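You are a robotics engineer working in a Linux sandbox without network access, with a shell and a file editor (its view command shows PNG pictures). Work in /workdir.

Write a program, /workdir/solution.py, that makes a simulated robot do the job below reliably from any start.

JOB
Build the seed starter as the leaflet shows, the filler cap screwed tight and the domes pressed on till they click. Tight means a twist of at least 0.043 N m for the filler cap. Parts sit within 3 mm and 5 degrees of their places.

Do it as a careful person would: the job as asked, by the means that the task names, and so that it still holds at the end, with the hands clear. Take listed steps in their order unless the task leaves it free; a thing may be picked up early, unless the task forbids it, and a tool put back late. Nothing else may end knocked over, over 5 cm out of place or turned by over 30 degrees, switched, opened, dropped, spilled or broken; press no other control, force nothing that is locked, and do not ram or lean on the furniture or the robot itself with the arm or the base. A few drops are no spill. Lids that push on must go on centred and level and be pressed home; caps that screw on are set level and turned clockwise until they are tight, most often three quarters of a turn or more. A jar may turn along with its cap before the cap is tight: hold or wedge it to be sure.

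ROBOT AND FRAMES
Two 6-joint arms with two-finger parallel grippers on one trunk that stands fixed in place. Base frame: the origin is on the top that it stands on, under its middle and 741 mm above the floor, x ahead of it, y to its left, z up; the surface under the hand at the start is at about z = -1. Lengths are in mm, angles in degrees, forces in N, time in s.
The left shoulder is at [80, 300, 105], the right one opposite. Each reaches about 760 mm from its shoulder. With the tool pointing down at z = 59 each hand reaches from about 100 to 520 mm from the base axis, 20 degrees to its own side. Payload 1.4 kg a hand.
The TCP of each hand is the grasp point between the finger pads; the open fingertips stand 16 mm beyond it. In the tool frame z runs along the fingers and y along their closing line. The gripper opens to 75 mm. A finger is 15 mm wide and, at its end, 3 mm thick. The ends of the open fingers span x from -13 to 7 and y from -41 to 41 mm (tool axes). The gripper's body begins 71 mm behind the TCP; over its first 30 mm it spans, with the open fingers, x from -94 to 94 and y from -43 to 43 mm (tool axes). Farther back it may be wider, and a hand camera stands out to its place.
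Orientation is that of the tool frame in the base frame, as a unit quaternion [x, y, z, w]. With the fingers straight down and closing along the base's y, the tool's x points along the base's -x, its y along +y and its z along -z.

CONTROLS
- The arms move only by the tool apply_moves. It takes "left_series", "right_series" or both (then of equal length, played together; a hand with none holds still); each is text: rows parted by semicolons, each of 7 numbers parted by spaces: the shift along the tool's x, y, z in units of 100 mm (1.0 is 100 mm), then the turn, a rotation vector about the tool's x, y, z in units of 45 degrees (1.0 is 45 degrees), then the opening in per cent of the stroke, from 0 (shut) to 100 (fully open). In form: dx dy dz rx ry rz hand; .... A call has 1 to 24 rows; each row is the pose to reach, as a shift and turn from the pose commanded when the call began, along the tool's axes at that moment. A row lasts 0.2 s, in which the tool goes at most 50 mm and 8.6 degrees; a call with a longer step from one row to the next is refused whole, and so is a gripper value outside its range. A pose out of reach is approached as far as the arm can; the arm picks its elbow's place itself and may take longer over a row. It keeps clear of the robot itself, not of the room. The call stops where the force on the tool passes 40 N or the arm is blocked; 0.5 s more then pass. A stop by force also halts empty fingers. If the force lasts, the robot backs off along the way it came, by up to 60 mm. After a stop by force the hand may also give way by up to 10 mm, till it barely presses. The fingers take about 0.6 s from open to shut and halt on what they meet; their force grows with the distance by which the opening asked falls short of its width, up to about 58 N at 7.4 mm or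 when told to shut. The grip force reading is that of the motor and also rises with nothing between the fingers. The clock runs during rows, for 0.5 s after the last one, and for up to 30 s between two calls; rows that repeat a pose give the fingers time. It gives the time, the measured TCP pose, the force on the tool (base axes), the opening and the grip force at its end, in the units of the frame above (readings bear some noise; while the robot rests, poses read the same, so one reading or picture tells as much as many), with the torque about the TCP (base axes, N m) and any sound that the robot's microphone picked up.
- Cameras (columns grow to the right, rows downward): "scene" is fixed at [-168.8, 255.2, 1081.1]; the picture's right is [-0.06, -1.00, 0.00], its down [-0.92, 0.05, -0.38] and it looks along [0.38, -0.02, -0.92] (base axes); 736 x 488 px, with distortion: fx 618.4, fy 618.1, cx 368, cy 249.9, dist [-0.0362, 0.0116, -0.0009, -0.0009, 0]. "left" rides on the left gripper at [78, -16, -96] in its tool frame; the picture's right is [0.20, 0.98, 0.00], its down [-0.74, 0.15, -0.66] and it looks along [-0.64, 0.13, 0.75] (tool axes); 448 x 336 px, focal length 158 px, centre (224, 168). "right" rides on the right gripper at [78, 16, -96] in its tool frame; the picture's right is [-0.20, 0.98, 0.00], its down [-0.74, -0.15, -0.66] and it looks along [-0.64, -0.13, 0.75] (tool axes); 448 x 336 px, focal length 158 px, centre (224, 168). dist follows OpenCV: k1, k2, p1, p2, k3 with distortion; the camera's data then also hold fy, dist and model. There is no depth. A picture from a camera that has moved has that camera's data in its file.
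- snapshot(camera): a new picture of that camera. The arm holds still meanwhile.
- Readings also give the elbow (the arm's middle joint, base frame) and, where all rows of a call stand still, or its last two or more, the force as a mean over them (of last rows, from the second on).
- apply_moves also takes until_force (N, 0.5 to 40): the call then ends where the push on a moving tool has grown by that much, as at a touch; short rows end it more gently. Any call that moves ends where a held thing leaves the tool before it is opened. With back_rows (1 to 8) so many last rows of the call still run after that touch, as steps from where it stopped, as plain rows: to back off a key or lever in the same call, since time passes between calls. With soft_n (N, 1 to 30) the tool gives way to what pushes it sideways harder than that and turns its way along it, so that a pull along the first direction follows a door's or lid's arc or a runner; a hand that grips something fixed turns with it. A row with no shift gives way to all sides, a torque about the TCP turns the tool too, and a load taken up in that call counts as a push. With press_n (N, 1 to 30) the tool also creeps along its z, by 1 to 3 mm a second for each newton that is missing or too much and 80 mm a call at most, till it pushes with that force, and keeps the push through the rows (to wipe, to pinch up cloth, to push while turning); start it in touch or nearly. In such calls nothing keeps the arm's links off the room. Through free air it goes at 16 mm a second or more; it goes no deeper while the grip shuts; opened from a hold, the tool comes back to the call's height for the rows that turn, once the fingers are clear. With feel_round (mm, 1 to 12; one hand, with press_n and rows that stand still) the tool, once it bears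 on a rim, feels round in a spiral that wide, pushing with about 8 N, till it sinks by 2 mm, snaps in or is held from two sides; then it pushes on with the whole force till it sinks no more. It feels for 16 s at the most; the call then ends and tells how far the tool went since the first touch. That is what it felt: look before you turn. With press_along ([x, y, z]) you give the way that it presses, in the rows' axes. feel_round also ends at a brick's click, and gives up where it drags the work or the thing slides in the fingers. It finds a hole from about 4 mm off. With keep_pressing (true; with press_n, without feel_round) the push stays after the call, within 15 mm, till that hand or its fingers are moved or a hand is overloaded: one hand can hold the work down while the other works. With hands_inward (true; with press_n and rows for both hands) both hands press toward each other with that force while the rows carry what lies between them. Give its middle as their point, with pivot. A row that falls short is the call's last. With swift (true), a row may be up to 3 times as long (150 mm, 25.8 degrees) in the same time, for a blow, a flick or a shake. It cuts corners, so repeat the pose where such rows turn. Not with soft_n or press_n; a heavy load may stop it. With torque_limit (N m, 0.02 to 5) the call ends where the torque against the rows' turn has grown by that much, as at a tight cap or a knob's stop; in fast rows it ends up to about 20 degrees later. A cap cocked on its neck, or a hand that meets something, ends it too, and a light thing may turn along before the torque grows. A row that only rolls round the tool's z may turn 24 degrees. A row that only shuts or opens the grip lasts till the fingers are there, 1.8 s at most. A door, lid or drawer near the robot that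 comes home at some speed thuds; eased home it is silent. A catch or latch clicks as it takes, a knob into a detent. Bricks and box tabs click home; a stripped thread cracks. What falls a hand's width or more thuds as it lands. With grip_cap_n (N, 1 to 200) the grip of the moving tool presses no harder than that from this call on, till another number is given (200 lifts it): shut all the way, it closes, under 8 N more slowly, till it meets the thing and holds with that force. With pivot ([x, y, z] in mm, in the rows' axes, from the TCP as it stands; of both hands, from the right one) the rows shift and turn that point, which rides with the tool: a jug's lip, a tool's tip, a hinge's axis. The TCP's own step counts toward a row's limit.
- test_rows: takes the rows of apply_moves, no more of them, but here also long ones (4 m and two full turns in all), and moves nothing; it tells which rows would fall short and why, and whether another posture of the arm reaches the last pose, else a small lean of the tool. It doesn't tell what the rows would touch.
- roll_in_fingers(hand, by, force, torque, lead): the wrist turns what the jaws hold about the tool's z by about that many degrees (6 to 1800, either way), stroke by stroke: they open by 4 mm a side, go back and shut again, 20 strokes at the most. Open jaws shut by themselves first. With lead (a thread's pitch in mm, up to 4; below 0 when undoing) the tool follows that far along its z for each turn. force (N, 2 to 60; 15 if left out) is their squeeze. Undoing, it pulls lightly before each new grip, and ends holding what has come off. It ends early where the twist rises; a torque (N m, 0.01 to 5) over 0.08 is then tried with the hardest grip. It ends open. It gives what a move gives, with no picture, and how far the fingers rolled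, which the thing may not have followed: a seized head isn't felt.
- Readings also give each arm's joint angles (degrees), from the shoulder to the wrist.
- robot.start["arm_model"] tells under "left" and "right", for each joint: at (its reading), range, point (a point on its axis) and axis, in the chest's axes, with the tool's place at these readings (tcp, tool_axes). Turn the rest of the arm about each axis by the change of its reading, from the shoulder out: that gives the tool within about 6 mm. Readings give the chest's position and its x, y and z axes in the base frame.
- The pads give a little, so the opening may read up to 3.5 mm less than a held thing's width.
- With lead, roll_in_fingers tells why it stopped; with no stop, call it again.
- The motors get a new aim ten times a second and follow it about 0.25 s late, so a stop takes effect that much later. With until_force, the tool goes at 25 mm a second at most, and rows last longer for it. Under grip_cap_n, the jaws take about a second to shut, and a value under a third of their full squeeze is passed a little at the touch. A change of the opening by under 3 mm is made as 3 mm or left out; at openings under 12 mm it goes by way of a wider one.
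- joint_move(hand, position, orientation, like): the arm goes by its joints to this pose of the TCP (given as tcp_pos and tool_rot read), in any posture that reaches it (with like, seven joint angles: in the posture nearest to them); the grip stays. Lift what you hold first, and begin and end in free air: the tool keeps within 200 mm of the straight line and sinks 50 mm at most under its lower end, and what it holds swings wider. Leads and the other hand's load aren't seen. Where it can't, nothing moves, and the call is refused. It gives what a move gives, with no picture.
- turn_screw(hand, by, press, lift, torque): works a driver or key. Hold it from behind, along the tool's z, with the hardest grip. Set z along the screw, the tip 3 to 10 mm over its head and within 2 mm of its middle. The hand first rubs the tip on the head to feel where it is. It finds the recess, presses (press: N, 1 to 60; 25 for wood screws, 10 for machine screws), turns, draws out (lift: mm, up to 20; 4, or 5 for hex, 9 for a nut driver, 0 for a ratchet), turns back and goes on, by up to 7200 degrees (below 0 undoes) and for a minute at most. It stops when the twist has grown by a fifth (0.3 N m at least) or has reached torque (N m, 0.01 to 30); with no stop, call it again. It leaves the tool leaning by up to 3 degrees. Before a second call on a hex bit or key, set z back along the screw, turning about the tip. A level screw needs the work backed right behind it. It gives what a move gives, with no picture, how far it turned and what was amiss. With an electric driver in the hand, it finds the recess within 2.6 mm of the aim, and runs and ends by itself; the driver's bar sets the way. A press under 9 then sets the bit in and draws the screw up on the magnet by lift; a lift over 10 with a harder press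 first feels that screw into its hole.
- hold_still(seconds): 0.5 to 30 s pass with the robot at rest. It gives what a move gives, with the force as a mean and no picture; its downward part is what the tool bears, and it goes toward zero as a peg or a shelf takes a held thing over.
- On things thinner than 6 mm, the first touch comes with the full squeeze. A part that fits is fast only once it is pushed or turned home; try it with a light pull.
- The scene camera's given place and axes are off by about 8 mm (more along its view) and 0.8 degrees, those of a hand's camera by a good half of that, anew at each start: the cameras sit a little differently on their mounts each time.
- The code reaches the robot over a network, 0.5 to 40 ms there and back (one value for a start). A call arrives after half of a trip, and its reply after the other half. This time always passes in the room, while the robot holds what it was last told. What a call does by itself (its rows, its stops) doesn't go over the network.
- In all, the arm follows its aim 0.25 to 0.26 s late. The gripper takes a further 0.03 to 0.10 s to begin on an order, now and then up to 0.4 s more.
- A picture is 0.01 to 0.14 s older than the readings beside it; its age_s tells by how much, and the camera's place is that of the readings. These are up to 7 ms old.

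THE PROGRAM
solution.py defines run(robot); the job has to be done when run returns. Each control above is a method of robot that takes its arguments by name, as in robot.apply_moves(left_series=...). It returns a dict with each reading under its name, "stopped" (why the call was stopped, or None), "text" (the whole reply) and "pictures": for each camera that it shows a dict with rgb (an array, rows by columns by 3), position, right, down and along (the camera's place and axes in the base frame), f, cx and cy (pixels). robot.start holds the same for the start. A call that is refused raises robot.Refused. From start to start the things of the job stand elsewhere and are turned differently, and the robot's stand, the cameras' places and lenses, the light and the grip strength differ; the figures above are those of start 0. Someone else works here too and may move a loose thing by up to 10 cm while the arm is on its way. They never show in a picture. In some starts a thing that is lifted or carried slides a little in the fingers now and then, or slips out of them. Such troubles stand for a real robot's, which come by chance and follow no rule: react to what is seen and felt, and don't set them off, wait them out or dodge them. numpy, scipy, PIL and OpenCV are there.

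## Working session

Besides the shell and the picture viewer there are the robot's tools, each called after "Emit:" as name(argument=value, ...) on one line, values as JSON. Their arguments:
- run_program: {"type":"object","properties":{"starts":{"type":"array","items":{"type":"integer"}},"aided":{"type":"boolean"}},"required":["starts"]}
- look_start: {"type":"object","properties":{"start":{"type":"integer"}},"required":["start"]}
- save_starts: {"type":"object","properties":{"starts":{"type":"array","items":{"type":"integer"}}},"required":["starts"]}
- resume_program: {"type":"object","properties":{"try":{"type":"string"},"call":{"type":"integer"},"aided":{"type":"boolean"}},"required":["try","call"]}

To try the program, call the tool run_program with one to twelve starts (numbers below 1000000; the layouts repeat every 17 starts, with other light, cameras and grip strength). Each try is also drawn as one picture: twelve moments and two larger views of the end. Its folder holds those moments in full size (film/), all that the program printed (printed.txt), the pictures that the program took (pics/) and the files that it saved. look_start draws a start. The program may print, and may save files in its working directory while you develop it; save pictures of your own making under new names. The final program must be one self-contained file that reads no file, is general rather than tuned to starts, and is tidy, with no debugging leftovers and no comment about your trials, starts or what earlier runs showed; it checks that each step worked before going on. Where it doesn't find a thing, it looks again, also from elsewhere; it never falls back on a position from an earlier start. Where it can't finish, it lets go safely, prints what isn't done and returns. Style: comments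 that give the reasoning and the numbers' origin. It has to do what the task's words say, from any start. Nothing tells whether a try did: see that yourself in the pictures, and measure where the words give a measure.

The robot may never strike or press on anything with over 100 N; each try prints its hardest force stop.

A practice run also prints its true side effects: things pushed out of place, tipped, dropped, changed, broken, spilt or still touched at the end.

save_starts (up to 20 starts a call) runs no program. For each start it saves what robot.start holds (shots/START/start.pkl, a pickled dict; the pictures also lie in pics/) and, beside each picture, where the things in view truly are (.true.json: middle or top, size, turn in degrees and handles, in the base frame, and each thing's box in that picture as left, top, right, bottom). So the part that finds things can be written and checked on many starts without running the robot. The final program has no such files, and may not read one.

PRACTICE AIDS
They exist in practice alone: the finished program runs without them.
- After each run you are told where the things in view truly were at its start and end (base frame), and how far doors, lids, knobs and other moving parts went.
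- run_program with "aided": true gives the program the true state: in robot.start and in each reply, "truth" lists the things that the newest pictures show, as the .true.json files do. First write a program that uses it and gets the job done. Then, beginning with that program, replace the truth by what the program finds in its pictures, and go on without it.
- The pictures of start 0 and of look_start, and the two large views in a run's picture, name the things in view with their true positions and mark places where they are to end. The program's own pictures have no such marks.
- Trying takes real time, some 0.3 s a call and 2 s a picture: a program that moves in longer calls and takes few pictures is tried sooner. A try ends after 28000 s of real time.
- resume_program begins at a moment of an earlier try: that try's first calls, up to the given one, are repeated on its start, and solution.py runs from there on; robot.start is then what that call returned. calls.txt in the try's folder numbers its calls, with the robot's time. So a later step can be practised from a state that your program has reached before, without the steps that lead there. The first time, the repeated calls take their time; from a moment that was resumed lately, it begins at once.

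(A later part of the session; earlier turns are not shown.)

```bash
cd /workdir && cat src/c_arm.py src/d_see.py
```

```text
# ---------------------------------------------------------------- the arm

class Trouble(Exception):
    """A step did not go as planned; the caller looks again and tries anew."""


class Slipped(Trouble):
    """The held part has left the fingers."""


class CutShort(Trouble):
    """The robot has stopped a move."""


JOINTS = [0, 1, 3, 4, 5, 6]  # the third of the seven readings is a fixed joint
STIFFNESS = np.radians([80, 80, 80, 10, 10, 10])  # N m per degree, from pressing on the table
ROW_MM, ROW_DEGREES = 48.0, 8.3  # just under what one row may do


class Arm:
    """The left arm as its motors see it: kinematics, aims, readings and friction.

    A joint is a soft spring with dry friction. It stays put until its aim is
    a degree or so ahead and then trails it by about that much. This lag is
    learnt on the way and added to the aims.
    """

    def __init__(self, robot):
        self.robot = robot
        model = robot.start["arm_model"]["left"]
        chest = np.array(robot.start["chest position"])
        self.zero = np.array(model["at"])[JOINTS]
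        self.limits = np.array(model["range"])[JOINTS]
        self.points = np.array(model["point"])[JOINTS] + chest
        self.axes = unit(np.array(model["axis"])[JOINTS])
        self.home = pose(model["tcp"] + chest, Rotation.from_matrix(np.array(model["tool_axes"]).T).as_matrix())
        self.lags = np.zeros((6, 2))  # per joint: bias, and friction beyond the usual
        self.lag_doubt = np.tile(np.diag([0.2, 0.3]) ** 2, (6, 1, 1))
        self.opening = STROKE
        self.least_gap = -np.inf  # while something is held: under this the fingers have lost it
        self.sounds = ""
        self.read(robot.start)
        self.aim = self.q.copy()
        self.aim_known = False

    def frames(self, q):
        """The tool's pose, and a point and the axis of each joint."""
        R, t = np.eye(3), np.zeros(3)
        points, axes = np.empty((6, 3)), np.empty((6, 3))
        for i, angle in enumerate(np.radians(q - self.zero)):
            points[i], axes[i] = R @ self.points[i] + t, R @ self.axes[i]
            R = R @ turn(self.axes[i] * angle)
            t = points[i] - R @ self.points[i]
        return pose(t, R) @ self.home, points, axes

    def tool(self, q):
        return self.frames(q)[0]

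    def jacobian(self, q, point=(0, 0, 0)):
        """Shift and turn of a point of the tool for one degree of each joint."""
        T, points, axes = self.frames(q)
        return np.radians(np.vstack([np.cross(axes, carry(T, point) - points).T, axes.T]))

    def solve(self, T, seed=None):
        """Joint angles for a tool pose, elbow up; None if there are none."""
        if seed is None:
            bearing = np.degrees(np.arctan2(*(T[:2, 3] - self.points[0, :2])[::-1]))
            heading = np.degrees(np.arctan2(-T[0, 1], T[1, 1]))
            seed = [-bearing, 10, 100, 55, 90, wrap(heading - bearing)]
        q = np.array(seed, float)
        weights = np.array([1, 1, 1, 200, 200, 200.0])
        for _ in range(40):
            miss = offset(T, self.tool(q)) * weights
            if norm(miss) < 0.005:
                return q
            J = self.jacobian(q) * weights[:, None]
            step = np.linalg.solve(J.T @ J + 1e-3 * np.eye(6), J.T @ miss)
            q += step * min(1, 25 / np.abs(step).max())
        return None

    def room(self, q):
        """Degrees to the nearest joint limit."""
        return -np.inf if q is None else min((q - self.limits[:, 0]).min(), (self.limits[:, 1] - q).min())

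    def gravity(self, q):
        """Torque of the arm's weight on each joint, from rough link masses."""
        T, P, axes = self.frames(q)
        masses = np.array([0, 1.4, 1.0, 0.45, 0.4, 0.8])
        centres = np.array([P[0], (P[1] + P[2]) / 2, (P[2] + P[3]) / 2, (P[3] + P[4]) / 2, P[5],
                            carry(T, (-30, -2, -100))])
        moments = np.cumsum((masses[:, None] * centres)[::-1], 0)[::-1] - np.cumsum(masses[::-1])[::-1, None] * P
        return 9.81e-3 * (np.cross(moments, -Z) * axes).sum(1)

    def lag(self, q, way):
        """How far the aims must lead for the joints to slide the given ways (-1 to 1)."""
        usual = np.array([0.5, 0.3 + 0.14 * abs(self.gravity(q)[1]), 1.15, 1.3, 1.2, 0.9])
        return self.lags[:, 0] + way * (usual + self.lags[:, 1])

    def learn_lag(self, before, way):
        """Kalman update of the lags from a free move whose joints last slid the given ways."""
        surprise = self.aim - self.q - self.lag(self.q, way)
        self.lag_doubt += np.diag([0.03, 0.02]) ** 2 * (1 + np.abs(self.q - before).max() / 3)
        for j in np.flatnonzero((way != 0) & (np.abs(surprise) < 0.9)):
            h = np.array([1, way[j]])
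            gain = self.lag_doubt[j] @ h / (h @ self.lag_doubt[j] @ h + 0.18 ** 2)
            self.lags[j] += gain * surprise[j]
            self.lag_doubt[j] -= np.outer(gain, h @ self.lag_doubt[j])

    def read(self, reply):
        angles = np.array(reply["left_joint angles"])[JOINTS]
        T = pose(reply["left_tcp_pos"], Rotation.from_quat(reply["left_tool_rot"]).as_matrix())
        # Angles and pose are rounded separately, so together they tell a little more.
        weights = np.array([0.2, 0.2, 0.2, 40, 40, 40])
        J = self.jacobian(angles) * weights[:, None]
        self.q = angles + np.linalg.solve(J.T @ J + np.eye(6), J.T @ (offset(T, self.tool(angles)) * weights))
        self.gap = reply["left_finger_gap"]
        self.force = np.array(reply["left_force"])
        self.moment = np.array(reply["left_moment"])
        self.reply = reply
        self.sounds += str(reply.get("heard") or "")

    def retake(self, q):
        """Rows count from the commanded pose, which a stop changes. Only joint_move sets it outright."""
        T = self.tool(q)
        try:
            self.read(self.robot.joint_move(hand="left", position=T[:3, 3].tolist(), like=np.insert(q, 2, 0).tolist(),
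                                            orientation=Rotation.from_matrix(T[:3, :3]).as_quat().tolist()))
        except self.robot.Refused:
            self.aim = self.q.copy()
            return
        self.aim = q.copy()
        self.aim_known = not self.reply["stopped"]

    def series(self, aims):
        back = inv(self.tool(self.aim))
        rows = [(*(T[:3, 3] / 100), *(np.degrees(rotvec(T)) / 45), 100 * self.opening / STROKE)
                for T in (back @ self.tool(q) for q in aims)]
        return "; ".join(" ".join(f"{v:.6f}" for v in row) for row in rows)

    def send(self, aims, **options):
        """Run through the aims, one a row, with more rows put in where a step is too long."""
        rows = [self.aim]
        for q in np.clip(aims, self.limits[:, 0] + 0.3, self.limits[:, 1] - 0.3):
            last = rows[-1]
            d = offset(self.tool(q), self.tool(last))
            n = int(max(norm(d[:3]) / ROW_MM, np.degrees(norm(d[3:])) / ROW_DEGREES)) + 1
            rows += [last + (q - last) * (i + 1) / n for i in range(n)]
        for first in range(1, len(rows), 24):
            some = rows[first:first + 24]
            reply = self.robot.apply_moves(left_series=self.series(some), **options)
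            self.read(reply)
            self.aim = some[-1]
            why = reply["stopped"] or next((key for key in reply if "out of reach" in key), None)
            if why:
                self.aim, self.aim_known = self.q.copy(), False
            if self.gap < self.least_gap or "left the tool" in str(why):
                raise Slipped("it has slipped from the fingers")
            if why:
                raise CutShort(f"the move was cut short: {why}")


# ---------------------------------------------------------------- pictures

COLOUR_BINS = (48, 48, 10)


def colour_bins(rgb):
    """Histogram cell of each colour: two hue axes and a coarse brightness, as the exposure varies."""
    r, g, b = np.moveaxis(np.asarray(rgb, np.float32), -1, 0)
    total = r + g + b + 24
    cell = [((r - g) / total + 0.35) / 0.02, ((b - (r + g) / 2) / total + 0.5) / 0.022, np.log2(total / 24) / 0.5]
    return np.ravel_multi_index([c.astype(int) for c in cell], COLOUR_BINS, mode="clip")


class View:
    """One hand camera picture, ready for finding edges and colours in it."""

    def __init__(self, picture):
        self.rgb = np.ascontiguousarray(picture["rgb"], np.uint8)
        self.f = picture["f"]
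        self.centre = np.array([picture["cx"], picture["cy"]]) - 0.5
        self.size = np.array(self.rgb.shape[1::-1])
        # Hue counts for more than brightness, so that shadows make weaker edges than parts do.
        ycc = cv2.cvtColor(self.rgb.astype(np.float32), cv2.COLOR_RGB2YCrCb) * np.float32([1, 1.5, 1.5])
        self.image = cv2.GaussianBlur(ycc, (0, 0), 0.6)
        self.colours = colour_bins(cv2.GaussianBlur(self.rgb, (0, 0), 0.8))
        self.camera = self.hidden = self._edge_maps = None
        self._likeness = {}

    def likeness(self, palette):
        if palette not in self._likeness:
            self._likeness[palette] = palette.likeness(self.colours)
        return self._likeness[palette]

    def project(self, points):
        """Pixels and depths of world points."""
        Q = (points - self.camera[:3, 3]) @ self.camera[:3, :3]
        return Q[..., :2] / np.maximum(Q[..., 2:], 1e-3) * self.f + self.centre, Q[..., 2]

    def rays(self, pixels):
        return np.c_[(pixels - self.centre) / self.f, np.ones(len(pixels))] @ self.camera[:3, :3].T

    def index(self, pixels):
        cell = np.clip(pixels + 0.5, 0, self.size - 1).astype(int)
        return cell[..., 1], cell[..., 0]

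    def shows(self, points):
        pixels, depth = self.project(points)
        return (depth > 15) & ~self.hidden[self.index(pixels)]

    def across(self, edges):
        """For edge points: the pixel, the direction across the edge (outward on a
        silhouette), the pixels moved that way per mm of each axis, and a weight."""
        pixels, depth = self.project(edges[:, 0])
        along = (self.project(edges[:, 0] + 0.1 * edges[:, 1])[0] - pixels) * 10
        normal = unit(np.c_[along[:, 1], -along[:, 0]])
        slope = np.c_[normal * self.f, -(normal * (pixels - self.centre)).sum(1)] / depth[:, None]
        slope = slope @ self.camera[:3, :3].T
        side = np.where((slope * edges[:, 2]).sum(1) < 0, -1, 1)[:, None]
        return pixels, normal * side, slope * side, np.minimum(norm(along) * SPACING / 3, 1)

    def steps(self, pixels, normal, reach):
        """Where the picture changes across each edge point: offsets in pixels and strengths of 0 to 1."""
        s = np.arange(-reach - 1, reach + 1.1, 0.5)
        profile = 0
        for k in (-1, 0, 1):
            at = (pixels + k * normal[:, ::-1] * (-1, 1))[:, None] + s[:, None] * normal[:, None]
            profile = profile + cv2.remap(self.image, at.astype(np.float32), None, cv2.INTER_CUBIC,
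                                          borderMode=cv2.BORDER_REPLICATE) / 3
        change = norm(profile[:, 2:] - profile[:, :-2])
        a, b, c = change[:, :-2], change[:, 1:-1], change[:, 2:]
        peak = (b > a) & (b >= c)
        offsets = s[2:-2] + 0.25 * (a - c) / np.minimum(a - 2 * b + c, -1e-6) * peak
        # A step counts less if it is as faint as the grain, or the halo of a stronger one beside it.
        return offsets, peak * b * b / (b * b + 16) * b / (maximum_filter1d(b, 11, axis=1) + 1e-6)

    def edge_maps(self):
        """Edge strength for eight directions, sharp and blurred, less its mean in the surroundings."""
        if self._edge_maps is None:
            gx, gy = cv2.Sobel(self.image, cv2.CV_32F, 1, 0) / 8, cv2.Sobel(self.image, cv2.CV_32F, 0, 1) / 8
            slopes = [norm(gx * np.cos(a) + gy * np.sin(a)).astype(np.float32) for a in np.arange(8) * np.pi / 8]
            strong = [np.maximum(slopes[k] - 1.5 * slopes[(k + 4) % 8], 0) for k in range(8)]
            strong = [g / (g + 5) for g in strong]
            self._edge_maps = np.array([[gain * (cv2.GaussianBlur(g, (0, 0), blur) - 0.7 * cv2.GaussianBlur(g, (0, 0), 5))
                                         for g in strong] for blur, gain in ((0.7, 1.5), (2, 2.5))])
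        return self._edge_maps


def nearest_step(offsets, strengths, expected, width):
    """The step that best agrees with the expected offset, and how well."""
    merit = strengths * np.exp(-0.5 * ((offsets - expected[:, None]) / np.reshape(width, (-1, 1))) ** 2)
    best = np.arange(len(merit)), merit.argmax(1)
    return offsets[best], merit[best]


class Palette:
    """A part's colours under this start's light, learnt from the pictures."""

    def __init__(self, rough):
        self.polished = rough is None  # then it takes on the colours around it, which tell nothing
        guess = np.zeros(COLOUR_BINS)
        guess.flat[colour_bins(rough or (0, 0, 0))] = 30
        self.guess = gaussian_filter(guess, (2.2, 2.5, 1.3))
        self.own = np.zeros(COLOUR_BINS)
        self.other = np.zeros(COLOUR_BINS)

    @staticmethod
    def count(cells):
        return np.bincount(cells.ravel(), minlength=np.prod(COLOUR_BINS)).reshape(COLOUR_BINS).astype(float)

    def likeness(self, colours):
        """For each pixel, from 0 to 1, how much likelier its colour is on the part than off it."""
        if self.polished:
            return np.full(colours.shape, 0.5, np.float32)
        own = self.guess + gaussian_filter(self.own, (0.7, 0.7, 0.8))
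        other = gaussian_filter(self.other + self.count(colours[::6, ::6]), (0.7, 0.7, 0.8))
        own, other = own / own.sum(), other / other.sum()
        return (own / (own + 2 * other + 1e-5)).astype(np.float32).ravel()[colours]


# ---------------------------------------------------------------- what is where

def spread(shift, twist, pivot=(0, 0, 0), axes=np.eye(3)):
    """Covariance of a pose that may be off by shift (mm) and by twist (degrees) about the pivot."""
    lever = np.eye(6)
    lever[:3, 3:] = np.cross(np.eye(3), pivot)
    root = lever @ np.kron(np.eye(2), axes) * np.r_[shift * np.ones(3), np.radians(twist) * np.ones(3)]
    return root @ root.T


class Part:
    """A rigid thing, placed in the axes of what carries it: another part, the hand or (None) the room."""

    def __init__(self, name, kind, palette, parent, place, slot):
        self.name, self.kind, self.palette = name, kind, palette
        self.solids = SHAPES[kind]
        self.box = np.array([np.min([s.box[0] for s in self.solids], 0), np.max([s.box[1] for s in self.solids], 0)])
        points = np.vstack([s.edges[:, 0] for s in self.solids])
        self.points = points[np.unique((points // 9).astype(int), axis=0, return_index=True)[1]]
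        self.parent, self.place = parent, place
        self.slot = slice(slot, slot + 6)
        self.lost = False
        self.missed = 0  # pictures in a row that should have shown it and did not
        # From the last picture: how many of its edge points should show, and
        # the shares of them and of its area that look right.
< truncated lines 306-566 >
...w.across(edges)
            offsets, strengths = view.steps(pixels, normal, int(2 * width + 2.5))
            J, stretch = self.sensitivity(edges[:, 0], slope, owner, layout)
            J = np.c_[J * units, stretch]
            shown = np.bincount(owner, weight, len(layout) + 1)
            # A part that is not where it was must not drag the rest along.
            usable = np.array([p.colour_match > 0.25 or p is self.board or not trust_colours for p in layout] + [True])
            usable[:-1] &= [p.in_hand or not hand_only for p in layout]
            d = np.zeros(len(prior))
            for narrowing in (1, 1, 0.85, 0.7, 0.7):
                found, merit = nearest_step(offsets, strengths, J @ d, width * narrowing)
                match = np.bincount(owner, merit * weight, len(shown)) / (shown + 1e-6)
                # Errors along one part's edges go together, so many points tell little more than a few dozen.
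                trust = usable * np.clip((match - 0.25) / 0.25, 0, 1) / (0.25 * width ** 2 * (1 + shown / 40))
                weighted = J.T * (merit * weight * trust[owner])
                information = prior + weighted @ J
                d = np.linalg.solve(information, weighted @ found - prior[:, :n] @ (self.moved / units))
            self.shift(d[:n] * units)
            self.aim_view()
        self.doubt = np.linalg.inv(information)[:n, :n] * np.outer(units, units)
        self.doubt = (self.doubt + self.doubt.T) / 2
        self.moved[:] = 0
        merit = nearest_step(offsets, strengths, J @ d, 1.0)[1]
        match = np.bincount(owner, merit * weight, len(shown)) / (shown + 1e-6)
        for part in self.parts.values():
            part.shown = 0.0
        for k, part in enumerate(layout):
            part.shown, part.edge_match = shown[k], match[k]
        self.learn_colours(trust_colours)
        for part in layout:
            absent = part.shown > 25 and part.edge_match < 0.45 and part.colour_match < 0.3
            part.missed = 0 if part.seen else part.missed + absent
        return (match[:-1] @ shown[:-1]) / (shown[:-1].sum() + 1e-6)

    def learn_colours(self, trust_colours):
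        layout = self.layout()
        colours, owner = self.match_colours(layout)
        for palette in {part.palette for part in layout}:
            mine = [(k, p) for k, p in enumerate(layout) if p.palette is palette]
            sure = [k for k, p in mine if p.shown > 12 and p.edge_match > 0.6
                    and (p.colour_match > 0.35 or not trust_colours or not palette.own.any())]
            palette.own += palette.count(colours[np.isin(owner, sure)])
            if sure:
                palette.other += palette.count(colours[~np.isin(owner, [k for k, _ in mine])])

    # ---- searching a picture

    def best_fit(self, edges, owner, likeness, origin, doubt, tries, blurs):
        """The shift and turn about origin, within the doubt, that lays edge points best on the picture's
        edges, with their owners' colours inside. Random draws are bred on ever sharper maps.
        Returns a score of up to about 1.5, and that shift and turn."""
        view = self.view
        _, normal, _, weight = view.across(edges)
        direction = np.round(np.arctan2(normal[:, 1], normal[:, 0]) * 8 / np.pi).astype(int) % 8
        rim = norm(edges[:, 2]) > 0
        values, vectors = np.linalg.eigh(doubt)
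        root = vectors * np.sqrt(np.maximum(values, 0))
        maps = {b: np.array([cv2.GaussianBlur(m, (0, 0), b) for m in likeness]) for b in set(blurs)}

        def score(draws, blur):
            d = draws @ root.T
            turns = Rotation.from_rotvec(d[:, 3:]).as_matrix().transpose(0, 2, 1)
            at = view.project((edges[:, 0] - origin) @ turns + (origin + d[:, None, :3]))[0]
            inside, outside = (maps[blur][(owner, *view.index(at + s * (1 + blur) * normal))] for s in (-1, 1))
            fit = view.edge_maps()[(int(blur > 1), direction, *view.index(at))] * min(1, 2 / blur)
            fit = fit + np.where(rim, inside - 0.7 * outside, 0.25 * (inside + outside))
            counted = weight * ~view.hidden[view.index(at)]
            return (fit * counted).sum(1) / (0.8 * counted.sum(1) + 0.2 * weight.sum() + 3) - 0.002 * (draws ** 2).sum(1)

        draws = self.random.normal(size=(tries, 6))
        draws[0] = 0
        for k, blur in enumerate(blurs):
            scores = np.concatenate([score(some, blur) for some in np.array_split(draws, len(draws) // 200 + 1)])
            best = draws[np.argsort(-scores)[:12]]
            a, b, c = best[self.random.integers(len(best), size=(3, 108))]
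            draws = np.vstack([best, a + 0.8 * (b - c) * self.random.random((108, 1))
                               + self.random.normal(size=(108, 6)) * self.random.random((108, 1)) * 0.3 * 0.8 ** k])
        return scores.max(), root @ best[0]

    def search(self, group, T, doubt, tries, blurs, maps=None):
        """The pose near T, within the doubt (world axes), at which the first part of the group,
        and the others with it, best fit the picture. Returns the score and the pose."""
        view, layout = self.view, self.layout()
        back = inv(self.where(group[0]))
        layout.update({part: T @ back @ self.where(part) for part in group})
        edges = [self.outline(part, layout[part]) for part in group]
        owner = np.repeat(np.arange(len(group)), [len(e) for e in edges])
        edges = np.concatenate(edges)
        pixels, depth = view.project(edges[:, 0])
        keep = np.flatnonzero((depth > 15) & (np.abs(pixels - view.centre) < view.centre + 20).all(1))
        keep = keep[::len(keep) // (250 * min(len(group), 4)) + 1]
        keep = keep[self.unhidden(edges[keep, 0], layout)]
        if len(keep) < 8:
            return 0.0, T
        likeness = [(maps or {}).get(part.palette, view.likeness(part.palette)) for part in group]
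        score, d = self.best_fit(edges[keep], owner[keep], likeness, T[:3, 3], doubt, tries, blurs)
        return score, nudged(T, d)

    def close_in(self, group, T, doubt, maps=None):
        """Search from coarse to fine, with as many stages as the doubt calls for."""
        reach = min(100, norm(group[0].box[1] - group[0].box[0]) / 2)
        blur = np.sqrt(np.trace(doubt[:3, :3]) + reach ** 2 * np.trace(doubt[3:, 3:]))
        score = 0
        for wide, tries, blurs in ((15, 1500, (12, 12, 8, 8, 5, 3, 2)), (4, 300, (5, 3, 3, 2, 2, 1, 1)),
                                   (1.5, 150, (3, 2, 2, 1, 1, 1))):
            if blur > wide:
                score, T = self.search(group, T, doubt, tries, np.minimum(blurs, 1 + reach // 8), maps)
                doubt, blur = doubt * (wide / blur) ** 2, wide
        return score, T

    def find_fingers(self):
        """Place the camera roughly on its mount, by where the dark fingers show."""
        view, tool = self.view, self.tool()
        view.hidden = np.zeros_like(view.hidden)
        dark = 1 / (1 + (view.image[..., 0] / 70) ** 4)
        edges = self.finger_edges()
        d = self.best_fit(edges, np.zeros(len(edges), int), [dark], tool[:3, 3], spread(5, 0.5), 1500,
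                          (4, 3, 2, 2, 2, 1, 1, 1, 1))[1]
        self.errors[CAMERA] = offset(inv(nudged(tool, d)) @ view.camera, MOUNT)
        self.aim_view()

    def family(self, part):
        """The part and all that it carries."""
        return sorted((p for p in self.parts.values() if part in p.chain() and (p is part or not p.lost)),
                      key=lambda p: len(p.chain()))

    def realign(self, part, jump, proof=0.06):
        """Line a part up with the picture, coarse to fine. Beyond its usual doubt, it may have
        jumped (a covariance in its carrier's axes), if that raises the score by at least proof."""
        group = [p for p in self.layout() if part in p.chain() and p is not self.board]
        start = self.where(group[0])
        H = self.leverage(group[0])
        usual = 2 * H @ self.doubt @ H.T
        doubt = usual + H[:, part.slot] @ jump @ H[:, part.slot].T
        score, T = self.close_in(group, start, doubt)
        if part is not self.board and (part.in_hand or score > self.search(group, start, doubt, 1, (1,))[0] + proof): note('realign', part.name, float(self.search(group, start, doubt, 1, (1,))[0]), float(score), d6(offset(T, start)))  # dev
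        if score > 0.45 and score > self.search(group, start, doubt, 1, (1,))[0] + proof:
            d = offset(T, start)
            if d @ np.linalg.solve(usual + spread(0.3, 0.3), d) > 12:
                self.loosen(part, jump)
            self.believe(group[0], T)

    def look(self, *watched, first=False, hand_only=False):
        """Take a picture and bring the estimate up to date, allowing that the watched parts
        have been pushed and that the held one has slid. Returns the share of edges that fit."""
        self.snap()
        if first:
            self.find_fingers()
        if not hand_only:
            self.realign(self.board, NUDGE)
        for part in self.layout():
            if part.parent == HAND:
                # Its weight or a push slides it up or down, or swings it about the line between the pads.
                slide = spread((0, 0, 4), 0, axes=self.tool()[:3, :3].T)
                self.realign(part, slide + spread((2, 0.2, 0.2), (0.3, 3, 0.5), -part.place[:3, 3]), 0.3)
            elif part in watched and not hand_only:
                self.realign(part, NUDGE if part.parent is self.board else spread(1.5, 2))
        return self.absorb((3, 2, 1.4, 1), trust_colours=False) if first else self.absorb(hand_only=hand_only)

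    # ---- finding a part that is not where it was

    def floor(self, point, layout):
        """The height of the surface under a point, and the part that it belongs to. The table counts as the board's."""
        depth = self.hits(-Z[None], layout, point)[:, 0]
        if np.isinf(depth.min()):
            return self.board.box[0, 2] * self.scale, self.board
        return point[2] - depth.min(), list(layout)[depth.argmin()]

    def resting(self, part, point, R):
        """The pose of a part that is turned by R and rests on a level surface, with its middle over the point."""
        middle = R @ part.box.mean(0)
        return pose(point - self.scale * np.r_[middle[:2], (part.points @ R[2]).min(initial=0)], R)

    def stray_patches(self, part, layout):
        """Strike the known parts from the map of a part's colour; returns the rays to the best patches that are left."""
        view = self.view
        grid = np.moveaxis(np.mgrid[1:view.size[1]:3, 1:view.size[0]:3], 0, -1)[..., ::-1]
        rays = view.rays(grid.reshape(-1, 2))
        depth = self.hits(rays, layout)
        owner = np.where(np.isfinite(depth.min(0)), depth.argmin(0), len(layout)).reshape(grid.shape[:2])
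        owner = cv2.resize(owner.astype(np.uint8), tuple(view.size), interpolation=cv2.INTER_NEAREST)
        stray = np.full(owner.shape, 0.3, np.float32) if part.palette.polished else view.likeness(part.palette).copy()
        for k, known in enumerate(layout):
            if part.palette.polished:
                stray[owner == k] = 1 - view.likeness(known.palette)[owner == k]
            elif known.palette is part.palette:
                stray[cv2.dilate(np.uint8(owner == k), np.ones((5, 5), np.uint8)) > 0] = 0
        # Only patches on or beside the board count.
        eye = view.camera[:3, 3]
        ground = carry(inv(layout[self.board]), eye + rays * eye[2] / np.maximum(-rays[:, 2:], 1e-3))
        near = (self.board.solids[0].distance(ground / self.scale) < 120).reshape(grid.shape[:2])
        patches = gaussian_filter((stray * ~view.hidden)[1::3, 1::3] * near, 1 + norm(part.box[1] - part.box[0]) / 60)
        found = []
        while len(found) < 4 and patches.max() > 0.2:
            pixel = grid.reshape(-1, 2)[patches.argmax()]
            found.append(view.rays(pixel[None])[0])
            patches[norm(grid - pixel) < 25] = 0
        return stray, found

    def guesses_on(self, ray, part, layout):
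        """The ways in which a part may rest with its middle near a ray: its carrier, pose, doubt and whether it is flat."""
        eye, size = self.view.camera[:3, 3], norm(part.box[1] - part.box[0])
        behind = eye + ray * min(self.hits(ray[None], layout).min(), 1000)
        heading = rz(yaw_of(self.where(part)))
        level_ways = [np.eye(3)] + FALLEN.get(part.kind, [])
        for k, R in enumerate(level_ways + LEANING.get(part.kind, [])):
            flat = k < len(level_ways)
            half = carry(self.resting(part, np.zeros(3), R), part.box.mean(0) * self.scale)[2]
            # Broad parts keep their heading roughly; what topples may point anywhere.
            twist = 15 if size > 210 else 100 if 1 < tilt_of(R) < 179 else SYMMETRY[part.kind] and 50
            # It rests on what lies behind it in the picture, else on the board or the table.
            for level in (behind[2], 0, self.board.box[0, 2] * self.scale) if flat else (0,):
                middle = eye + ray * (level + half - eye[2]) / ray[2]
                height, parent = self.floor(middle, layout) if flat else (0, self.board)
                if abs(height - level) < 2:
                    T = self.resting(part, np.r_[middle[:2], height], heading @ R)
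                    shift, lean = (0, 0) if flat else (6, 8)
                    yield parent, T, spread((size / 5, size / 5, shift), (lean, lean, twist), middle - T[:3, 3]), flat
                    break

    def seek(self, part, likely=()):
        """Search the whole picture for a part: at the likely places (Sightings), and resting in
        any way wherever its colour shows. Returns the best Sighting, or None."""
        group = self.family(part)
        layout = self.standing(group)
        stray, rays = self.stray_patches(part, layout)

        def fitted(parent, T, doubt, flat):
            score, T = self.close_in(group, T, doubt, {part.palette: stray})
            note('  guess', parent.name, int(tilt_of(T)), T[:3, 3], int(yaw_of(T)), flat, float(score)) if score > 0.5 else 0  # dev
            return score + 0.05 * (tilt_of(T) < 20) + 0.05 * flat, parent, T, flat  # the likelier ways win a tie

        found = [fitted(parent, self.where(parent) @ place, spread((4, 4, 0), (0, 0, 4)) if flat else spread(4, 4), flat)
                 for parent, place, flat in likely]
        found += [fitted(*guess) for ray in rays for guess in self.guesses_on(ray, part, layout)]
        # The best few may fit better still if they are propped up by something.
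        for _, parent, T, _ in sorted(found, key=first_item)[-3:]:
            score, *rest = fitted(parent, T, spread(6, 8, T[:3, :3] @ part.box.mean(0)), False)
            found.append((score - 0.1, *rest))
        score, parent, T, flat = max(found + [(0, None, None, None)], key=first_item)
        return Sighting(parent, inv(self.where(parent)) @ T, flat) if score > 0.65 else None
```

```bash
cd /workdir && sed -n 135,410p src/d_see.py
```

```text
        self.solids = SHAPES[kind]
        self.box = np.array([np.min([s.box[0] for s in self.solids], 0), np.max([s.box[1] for s in self.solids], 0)])
        points = np.vstack([s.edges[:, 0] for s in self.solids])
        self.points = points[np.unique((points // 9).astype(int), axis=0, return_index=True)[1]]
        self.parent, self.place = parent, place
        self.slot = slice(slot, slot + 6)
        self.lost = False
        self.missed = 0  # pictures in a row that should have shown it and did not
        # From the last picture: how many of its edge points should show, and
        # the shares of them and of its area that look right.
        self.shown = self.edge_match = self.colour_match = 0.0

    @property
    def seen(self):
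        return self.shown >= 10 and self.edge_match > 0.45 and self.colour_match > 0.35

    def chain(self):
        """The part and those that carry it."""
        return [self] + (self.parent.chain() if isinstance(self.parent, Part) else [])

    @property
    def in_hand(self):
        return self.chain()[-1].parent == HAND


HAND = "hand"
Sighting = namedtuple("Sighting", "parent place flat")  # flat: it rests on a level surface
SHAPE_DOUBT = 0.8  # mm; so a small part's seeming size tells next to nothing of its distance
NUDGE = spread((5, 5, 0.01), (0.01, 0.01, 2))  # what a careless touch does to a standing thing
# Places in the estimate: the camera on its mount; five rows of joint errors
# (zero, flex under the motor's torque, play, sag under the arm's weight, and a
# rest that fades as the arm moves on); the stand's height and lean; the scale.
CAMERA, JOINT_ERRORS, STAND, SCALE = slice(0, 6), slice(6, 36), slice(36, 42), 42
FADING = slice(30, 36)


class World:
    """One Kalman estimate of the arm's errors and of every part's pose.

    The world's z = 0 is the board's top. Each picture is matched with the
    edges that the shapes should show in it, the fingers' included, so the
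    camera, the fingers and the parts all come out in the same axes.
    """

    def __init__(self, arm):
        self.arm = arm
        self.random = np.random.default_rng(0)
        self.board = Part("board", "board", Palette((130, 90, 55)), None, pose(), SCALE + 1)
        self.parts = {"board": self.board}
        palettes = {}
        for name, kind, colour, spot in PACKING:
            self.parts[name] = Part(name, kind, palettes.setdefault(colour, Palette(colour)), self.board,
                                    pose(np.array(spot[:3]) * USUAL_SCALE, rz(spot[3])), SCALE + 1 + 6 * len(self.parts))
        big = np.array([1, 1, 1, 0, 0, 0.0])
        wrist = 1 - big
        self.errors = np.r_[np.zeros(12), -0.04 * big - 0.5 * wrist, -0.12, 0, 0, -0.04 * np.ones(3), np.zeros(18), USUAL_SCALE]
        sigma = np.r_[4, 4, 4, np.radians([0.6] * 3), 0.01, 1.5, 1.5, 2.5, 2.5, 4, 0.03 * big + 0.25 * wrist,
                      0.07, 0.01, 0.01, 0.07 * np.ones(3), 0.03 * big + 0.3 * wrist, 0.07 * big + 0.12 * wrist,
                      0.01, 0.01, 8, np.radians([0.6, 0.6, 0.001]), 0.04]
        self.errors[STAND][2] = -6  # the board is 9 mm thick and the table a little below the base
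        self.fading = sigma[FADING] ** 2
        self.doubt = np.diag(np.r_[sigma ** 2, np.ones(6 * len(self.parts))])
        self.moved = np.zeros(len(self.doubt))  # tentative changes, not yet weighed against the doubt
        for part in self.parts.values():
            self.put(part, part.parent, part.place, spread((1, 1, 0.1), (0.1, 0.1, 0.7)))
        self.last_q = arm.q.copy()
        self.view = None

    @property
    def scale(self):
        return self.errors[SCALE]

    def error_terms(self, q, lead):
        """What the five rows of joint errors are multiplied by, with the aims leading by lead."""
        weight = self.arm.gravity(q)
        motor = STIFFNESS * lead - weight
        return np.array([np.ones(6), motor, np.tanh(motor / [0.3, 0.3, 0.3, 0.1, 0.1, 0.1]), weight, np.ones(6)])

    def joint_error(self, q, lead):
        return (self.errors[JOINT_ERRORS].reshape(5, 6) * self.error_terms(q, lead)).sum(0)

    def joints(self):
        """The true joint angles."""
        return self.arm.q + self.joint_error(self.arm.q, self.arm.aim - self.arm.q)

    def stand(self):
        foot = pose(self.arm.points[0])
        return nudged(foot, self.errors[STAND]) @ inv(foot)

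    def tool(self):
        return self.stand() @ self.arm.tool(self.joints())

    def where(self, part):
        if part is None:
            return pose()
        return self.tool() if part == HAND else self.where(part.parent) @ part.place

    def spot(self, part, point):
        """The pose of a point of a part's shape."""
        return self.where(part) @ pose(np.array(point) * self.scale)

    def put(self, part, parent, place, doubt):
        """Take a part to be at this place of a (new) parent, forgetting what was known of it."""
        part.parent, part.place, part.lost, part.missed = parent, place, False, 0
        self.doubt[part.slot] = self.doubt[:, part.slot] = self.moved[part.slot] = 0
        self.doubt[part.slot, part.slot] = doubt

    def loosen(self, part, doubt):
        self.doubt[part.slot, part.slot] += doubt

    def shift(self, d):
        grown = 1 + d[SCALE] / self.scale
        self.errors += d[:SCALE + 1]
        self.moved += d
        for part in self.parts.values():
            if isinstance(part.parent, Part):
                part.place = pose(part.place[:3, 3] * grown, part.place[:3, :3])
            part.place = nudged(part.place, d[part.slot])

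    def layout(self):
        """The pose of each part whose place is known."""
        poses = {None: pose(), HAND: self.tool()}
        for part in sorted(self.parts.values(), key=lambda p: len(p.chain())):
            if not part.lost and part.parent in poses:
                poses[part] = poses[part.parent] @ part.place
        return {part: T for part, T in poses.items() if isinstance(part, Part)}

    def standing(self, without=()):
        return {part: T for part, T in self.layout().items() if not part.in_hand and part not in without}

    # ---- what a picture should show

    def aim_view(self):
        """Set the picture's camera pose, and mask the gripper and the picture's rim."""
        view, tool = self.view, self.tool()
        view.camera = tool @ nudged(MOUNT, self.errors[CAMERA])
        mask = np.ones(view.size[::-1], np.uint8)
        mask[2:-2, 2:-2] = 0
        for hull in finger_hulls(self.arm.gap) + [lattice((-90, -48, -150), (10, 48, -65), 200)]:
            cv2.fillConvexPoly(mask, cv2.convexHull(view.project(carry(tool, hull))[0].round().astype(np.int32)), 1)
        view.hidden = cv2.dilate(mask, np.ones((5, 5), np.uint8)) > 0

    def hits(self, rays, layout, eye=None):
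        """For each part, how far along each ray from the eye (or the camera) it is met."""
        eye = self.view.camera[:3, 3] if eye is None else eye
        found = np.full((max(len(layout), 1), len(rays)), np.inf)
        for k, (part, T) in enumerate(layout.items()):
            e, d = carry(inv(T), eye) / self.scale, rays @ T[:3, :3] / self.scale
            middle, reach = part.box.mean(0) - e, norm(part.box[1] - part.box[0]) / 2
            near = norm(np.cross(unit(d), middle)) < reach
            if near.any():
                found[k, near] = np.min([s.first_hit(e, d[near]) for s in part.solids], 0)
        return found

    def outline(self, part, T):
        eye = carry(inv(T), self.view.camera[:3, 3]) / self.scale
        edges = np.concatenate([s.outline(eye) for s in part.solids])
        if part.kind == "dome":  # smooth: only its silhouette makes an edge
            edges = edges[norm(edges[:, 2]) > 0]
        edges = edges @ T[:3, :3].T
        edges[:, 0] = edges[:, 0] * self.scale + T[:3, 3]
        return edges

    def finger_edges(self):
        tool = self.tool()
        edges = finger_outline(self.arm.gap) @ tool[:3, :3].T
        edges[:, 0] += tool[:3, 3]
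        return edges

    def unhidden(self, points, layout):
        rays = points - self.view.camera[:3, 3]
        return (1 - self.hits(rays, layout).min(0)) * norm(rays) < 0.7

    def expected_edges(self, layout):
        """All edge points that should show, and the number of the part that each is on."""
        edges = [self.outline(part, T) for part, T in layout.items()]
        owner = np.repeat(np.arange(len(edges)), [len(e) for e in edges])
        edges = np.concatenate(edges)
        keep = np.flatnonzero(self.view.shows(edges[:, 0]))
        keep = keep[self.unhidden(edges[keep, 0], layout)]
        fingers = self.finger_edges()
        fingers = fingers[self.unhidden(fingers[:, 0], layout)]
        return np.vstack([edges[keep], fingers]), np.r_[owner[keep], np.full(len(fingers), len(layout))]

    def leverage(self, part):
        """How a part (or the hand) seems to shift and turn before the camera with each number of the estimate."""
        origin = self.where(part)[:3, 3]

        def about(point, R=np.eye(3)):
            return np.block([[R, np.cross(R.T, origin - point).T], [0 * R, R]])

        tool, stand = self.tool(), self.stand()
        H = np.zeros((6, len(self.doubt)))
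        H[:, CAMERA] = -about(self.view.camera[:3, 3], tool[:3, :3])
        if part == HAND:
            return H
        if not part.in_hand:
            per_joint = -about(tool[:3, 3], stand[:3, :3]) @ self.arm.jacobian(self.joints())
            H[:, JOINT_ERRORS] = np.tile(per_joint, 5) * self.error_terms(self.arm.q, self.arm.aim - self.arm.q).ravel()
            H[:, STAND] = -about(carry(stand, self.arm.points[0]))
        T = tool if part.in_hand else pose()
        for link in part.chain()[::-1]:
            H[:, link.slot] = about(carry(T, link.place[:3, 3]), T[:3, :3])
            H[:3, SCALE] += isinstance(link.parent, Part) * T[:3, :3] @ link.place[:3, 3] / self.scale
            T = T @ link.place
        return H

    def sensitivity(self, points, slope, owner, layout):
        """How many pixels each edge point moves across its edge with each number of the estimate, and
        with each part seeming stretched along its axes, as bevels, glare and blur make it seem."""
        J, stretch = np.zeros((len(points), len(self.doubt))), np.zeros((len(points), len(layout), 3))
        for k, (part, T) in enumerate([*layout.items(), (HAND, self.tool())]):
            rows = owner == k
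            if not rows.any():
                continue
            arms = points[rows] - T[:3, 3]
            J[rows] = np.c_[slope[rows], np.cross(arms, slope[rows])] @ self.leverage(part)
            if part != HAND:
                J[rows, SCALE] += (slope[rows] * arms).sum(1) / self.scale
                outward = 2 * (arms @ T[:3, :3] / self.scale - part.box.mean(0)) / (part.box[1] - part.box[0])
                stretch[rows, k] = slope[rows] @ T[:3, :3] * outward * SHAPE_DOUBT
        return J, stretch.reshape(len(points), -1)

    def believe(self, part, T):
        """Change the estimate, as little as it takes, so that the part shows where T shows now."""
        seen = inv(self.view.camera) @ T
        for _ in range(3):
            H = self.leverage(part)
            miss = offset(self.view.camera @ seen, self.where(part))
            self.shift(self.doubt @ H.T @ np.linalg.solve(H @ self.doubt @ H.T + spread(0.1, 0.05), miss))
            self.aim_view()

    # ---- learning from a picture

    def snap(self):
        """Take a picture; what may have changed since the last one becomes less certain."""
        picture = self.arm.robot.snapshot(camera="left")["pictures"]["left"]
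        self.view = View(picture)
        keep = 0.9 * np.exp(-np.abs(self.arm.q - self.last_q).max() / 15)
        self.last_q = self.arm.q.copy()
        self.errors[FADING] *= keep
        self.doubt[FADING] *= keep
        self.doubt[:, FADING] *= keep
        self.doubt[FADING, FADING] += np.diag(self.fading * (1 - keep ** 2))
        self.doubt[CAMERA, CAMERA] += spread(0.03, 0.01)
        for part in self.parts.values():
            self.loosen(part, spread((0.08, 0.03, 0.15), (0.03, 0.1, 0.05), -part.place[:3, 3]) if part.parent == HAND
                        else spread((0.15, 0.15, 0.02), (0.01, 0.01, 0.05)))
        self.aim_view()

    def match_colours(self, layout):
        """Rate how much of each part's area has its colour; returns the pixels' colours and owners."""
        view = self.view
        pixels = np.argwhere(~view.hidden[1::3, 1::3])[:, ::-1] * 3 + 1
        depth = self.hits(view.rays(pixels), layout)
        owner = np.where(np.isfinite(depth.min(0)), depth.argmin(0), -1)
        for k, part in enumerate(layout):
            area = pixels[owner == k]
            part.colour_match = view.likeness(part.palette)[view.index(area)].mean() if len(area) else 0.0
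        return view.colours[view.index(pixels)], owner

    def absorb(self, widths=(2.0, 1.0), trust_colours=True, hand_only=False):
        """Fit the estimate to the picture's edges, looking for them in ever narrower bands."""
        view, layout, n = self.view, self.layout(), len(self.doubt)
        units = np.sqrt(np.diag(self.doubt))
        prior = block_diag(np.linalg.inv(self.doubt / np.outer(units, units)), np.eye(3 * len(layout)))
        self.match_colours(layout)
        for width in widths:
            layout = self.layout()
            edges, owner = self.expected_edges(layout)
            pixels, normal, slope, weight = view.across(edges)
            offsets, strengths = view.steps(pixels, normal, int(2 * width + 2.5))
            J, stretch = self.sensitivity(edges[:, 0], slope, owner, layout)
            J = np.c_[J * units, stretch]
            shown = np.bincount(owner, weight, len(layout) + 1)
            # A part that is not where it was must not drag the rest along.
```

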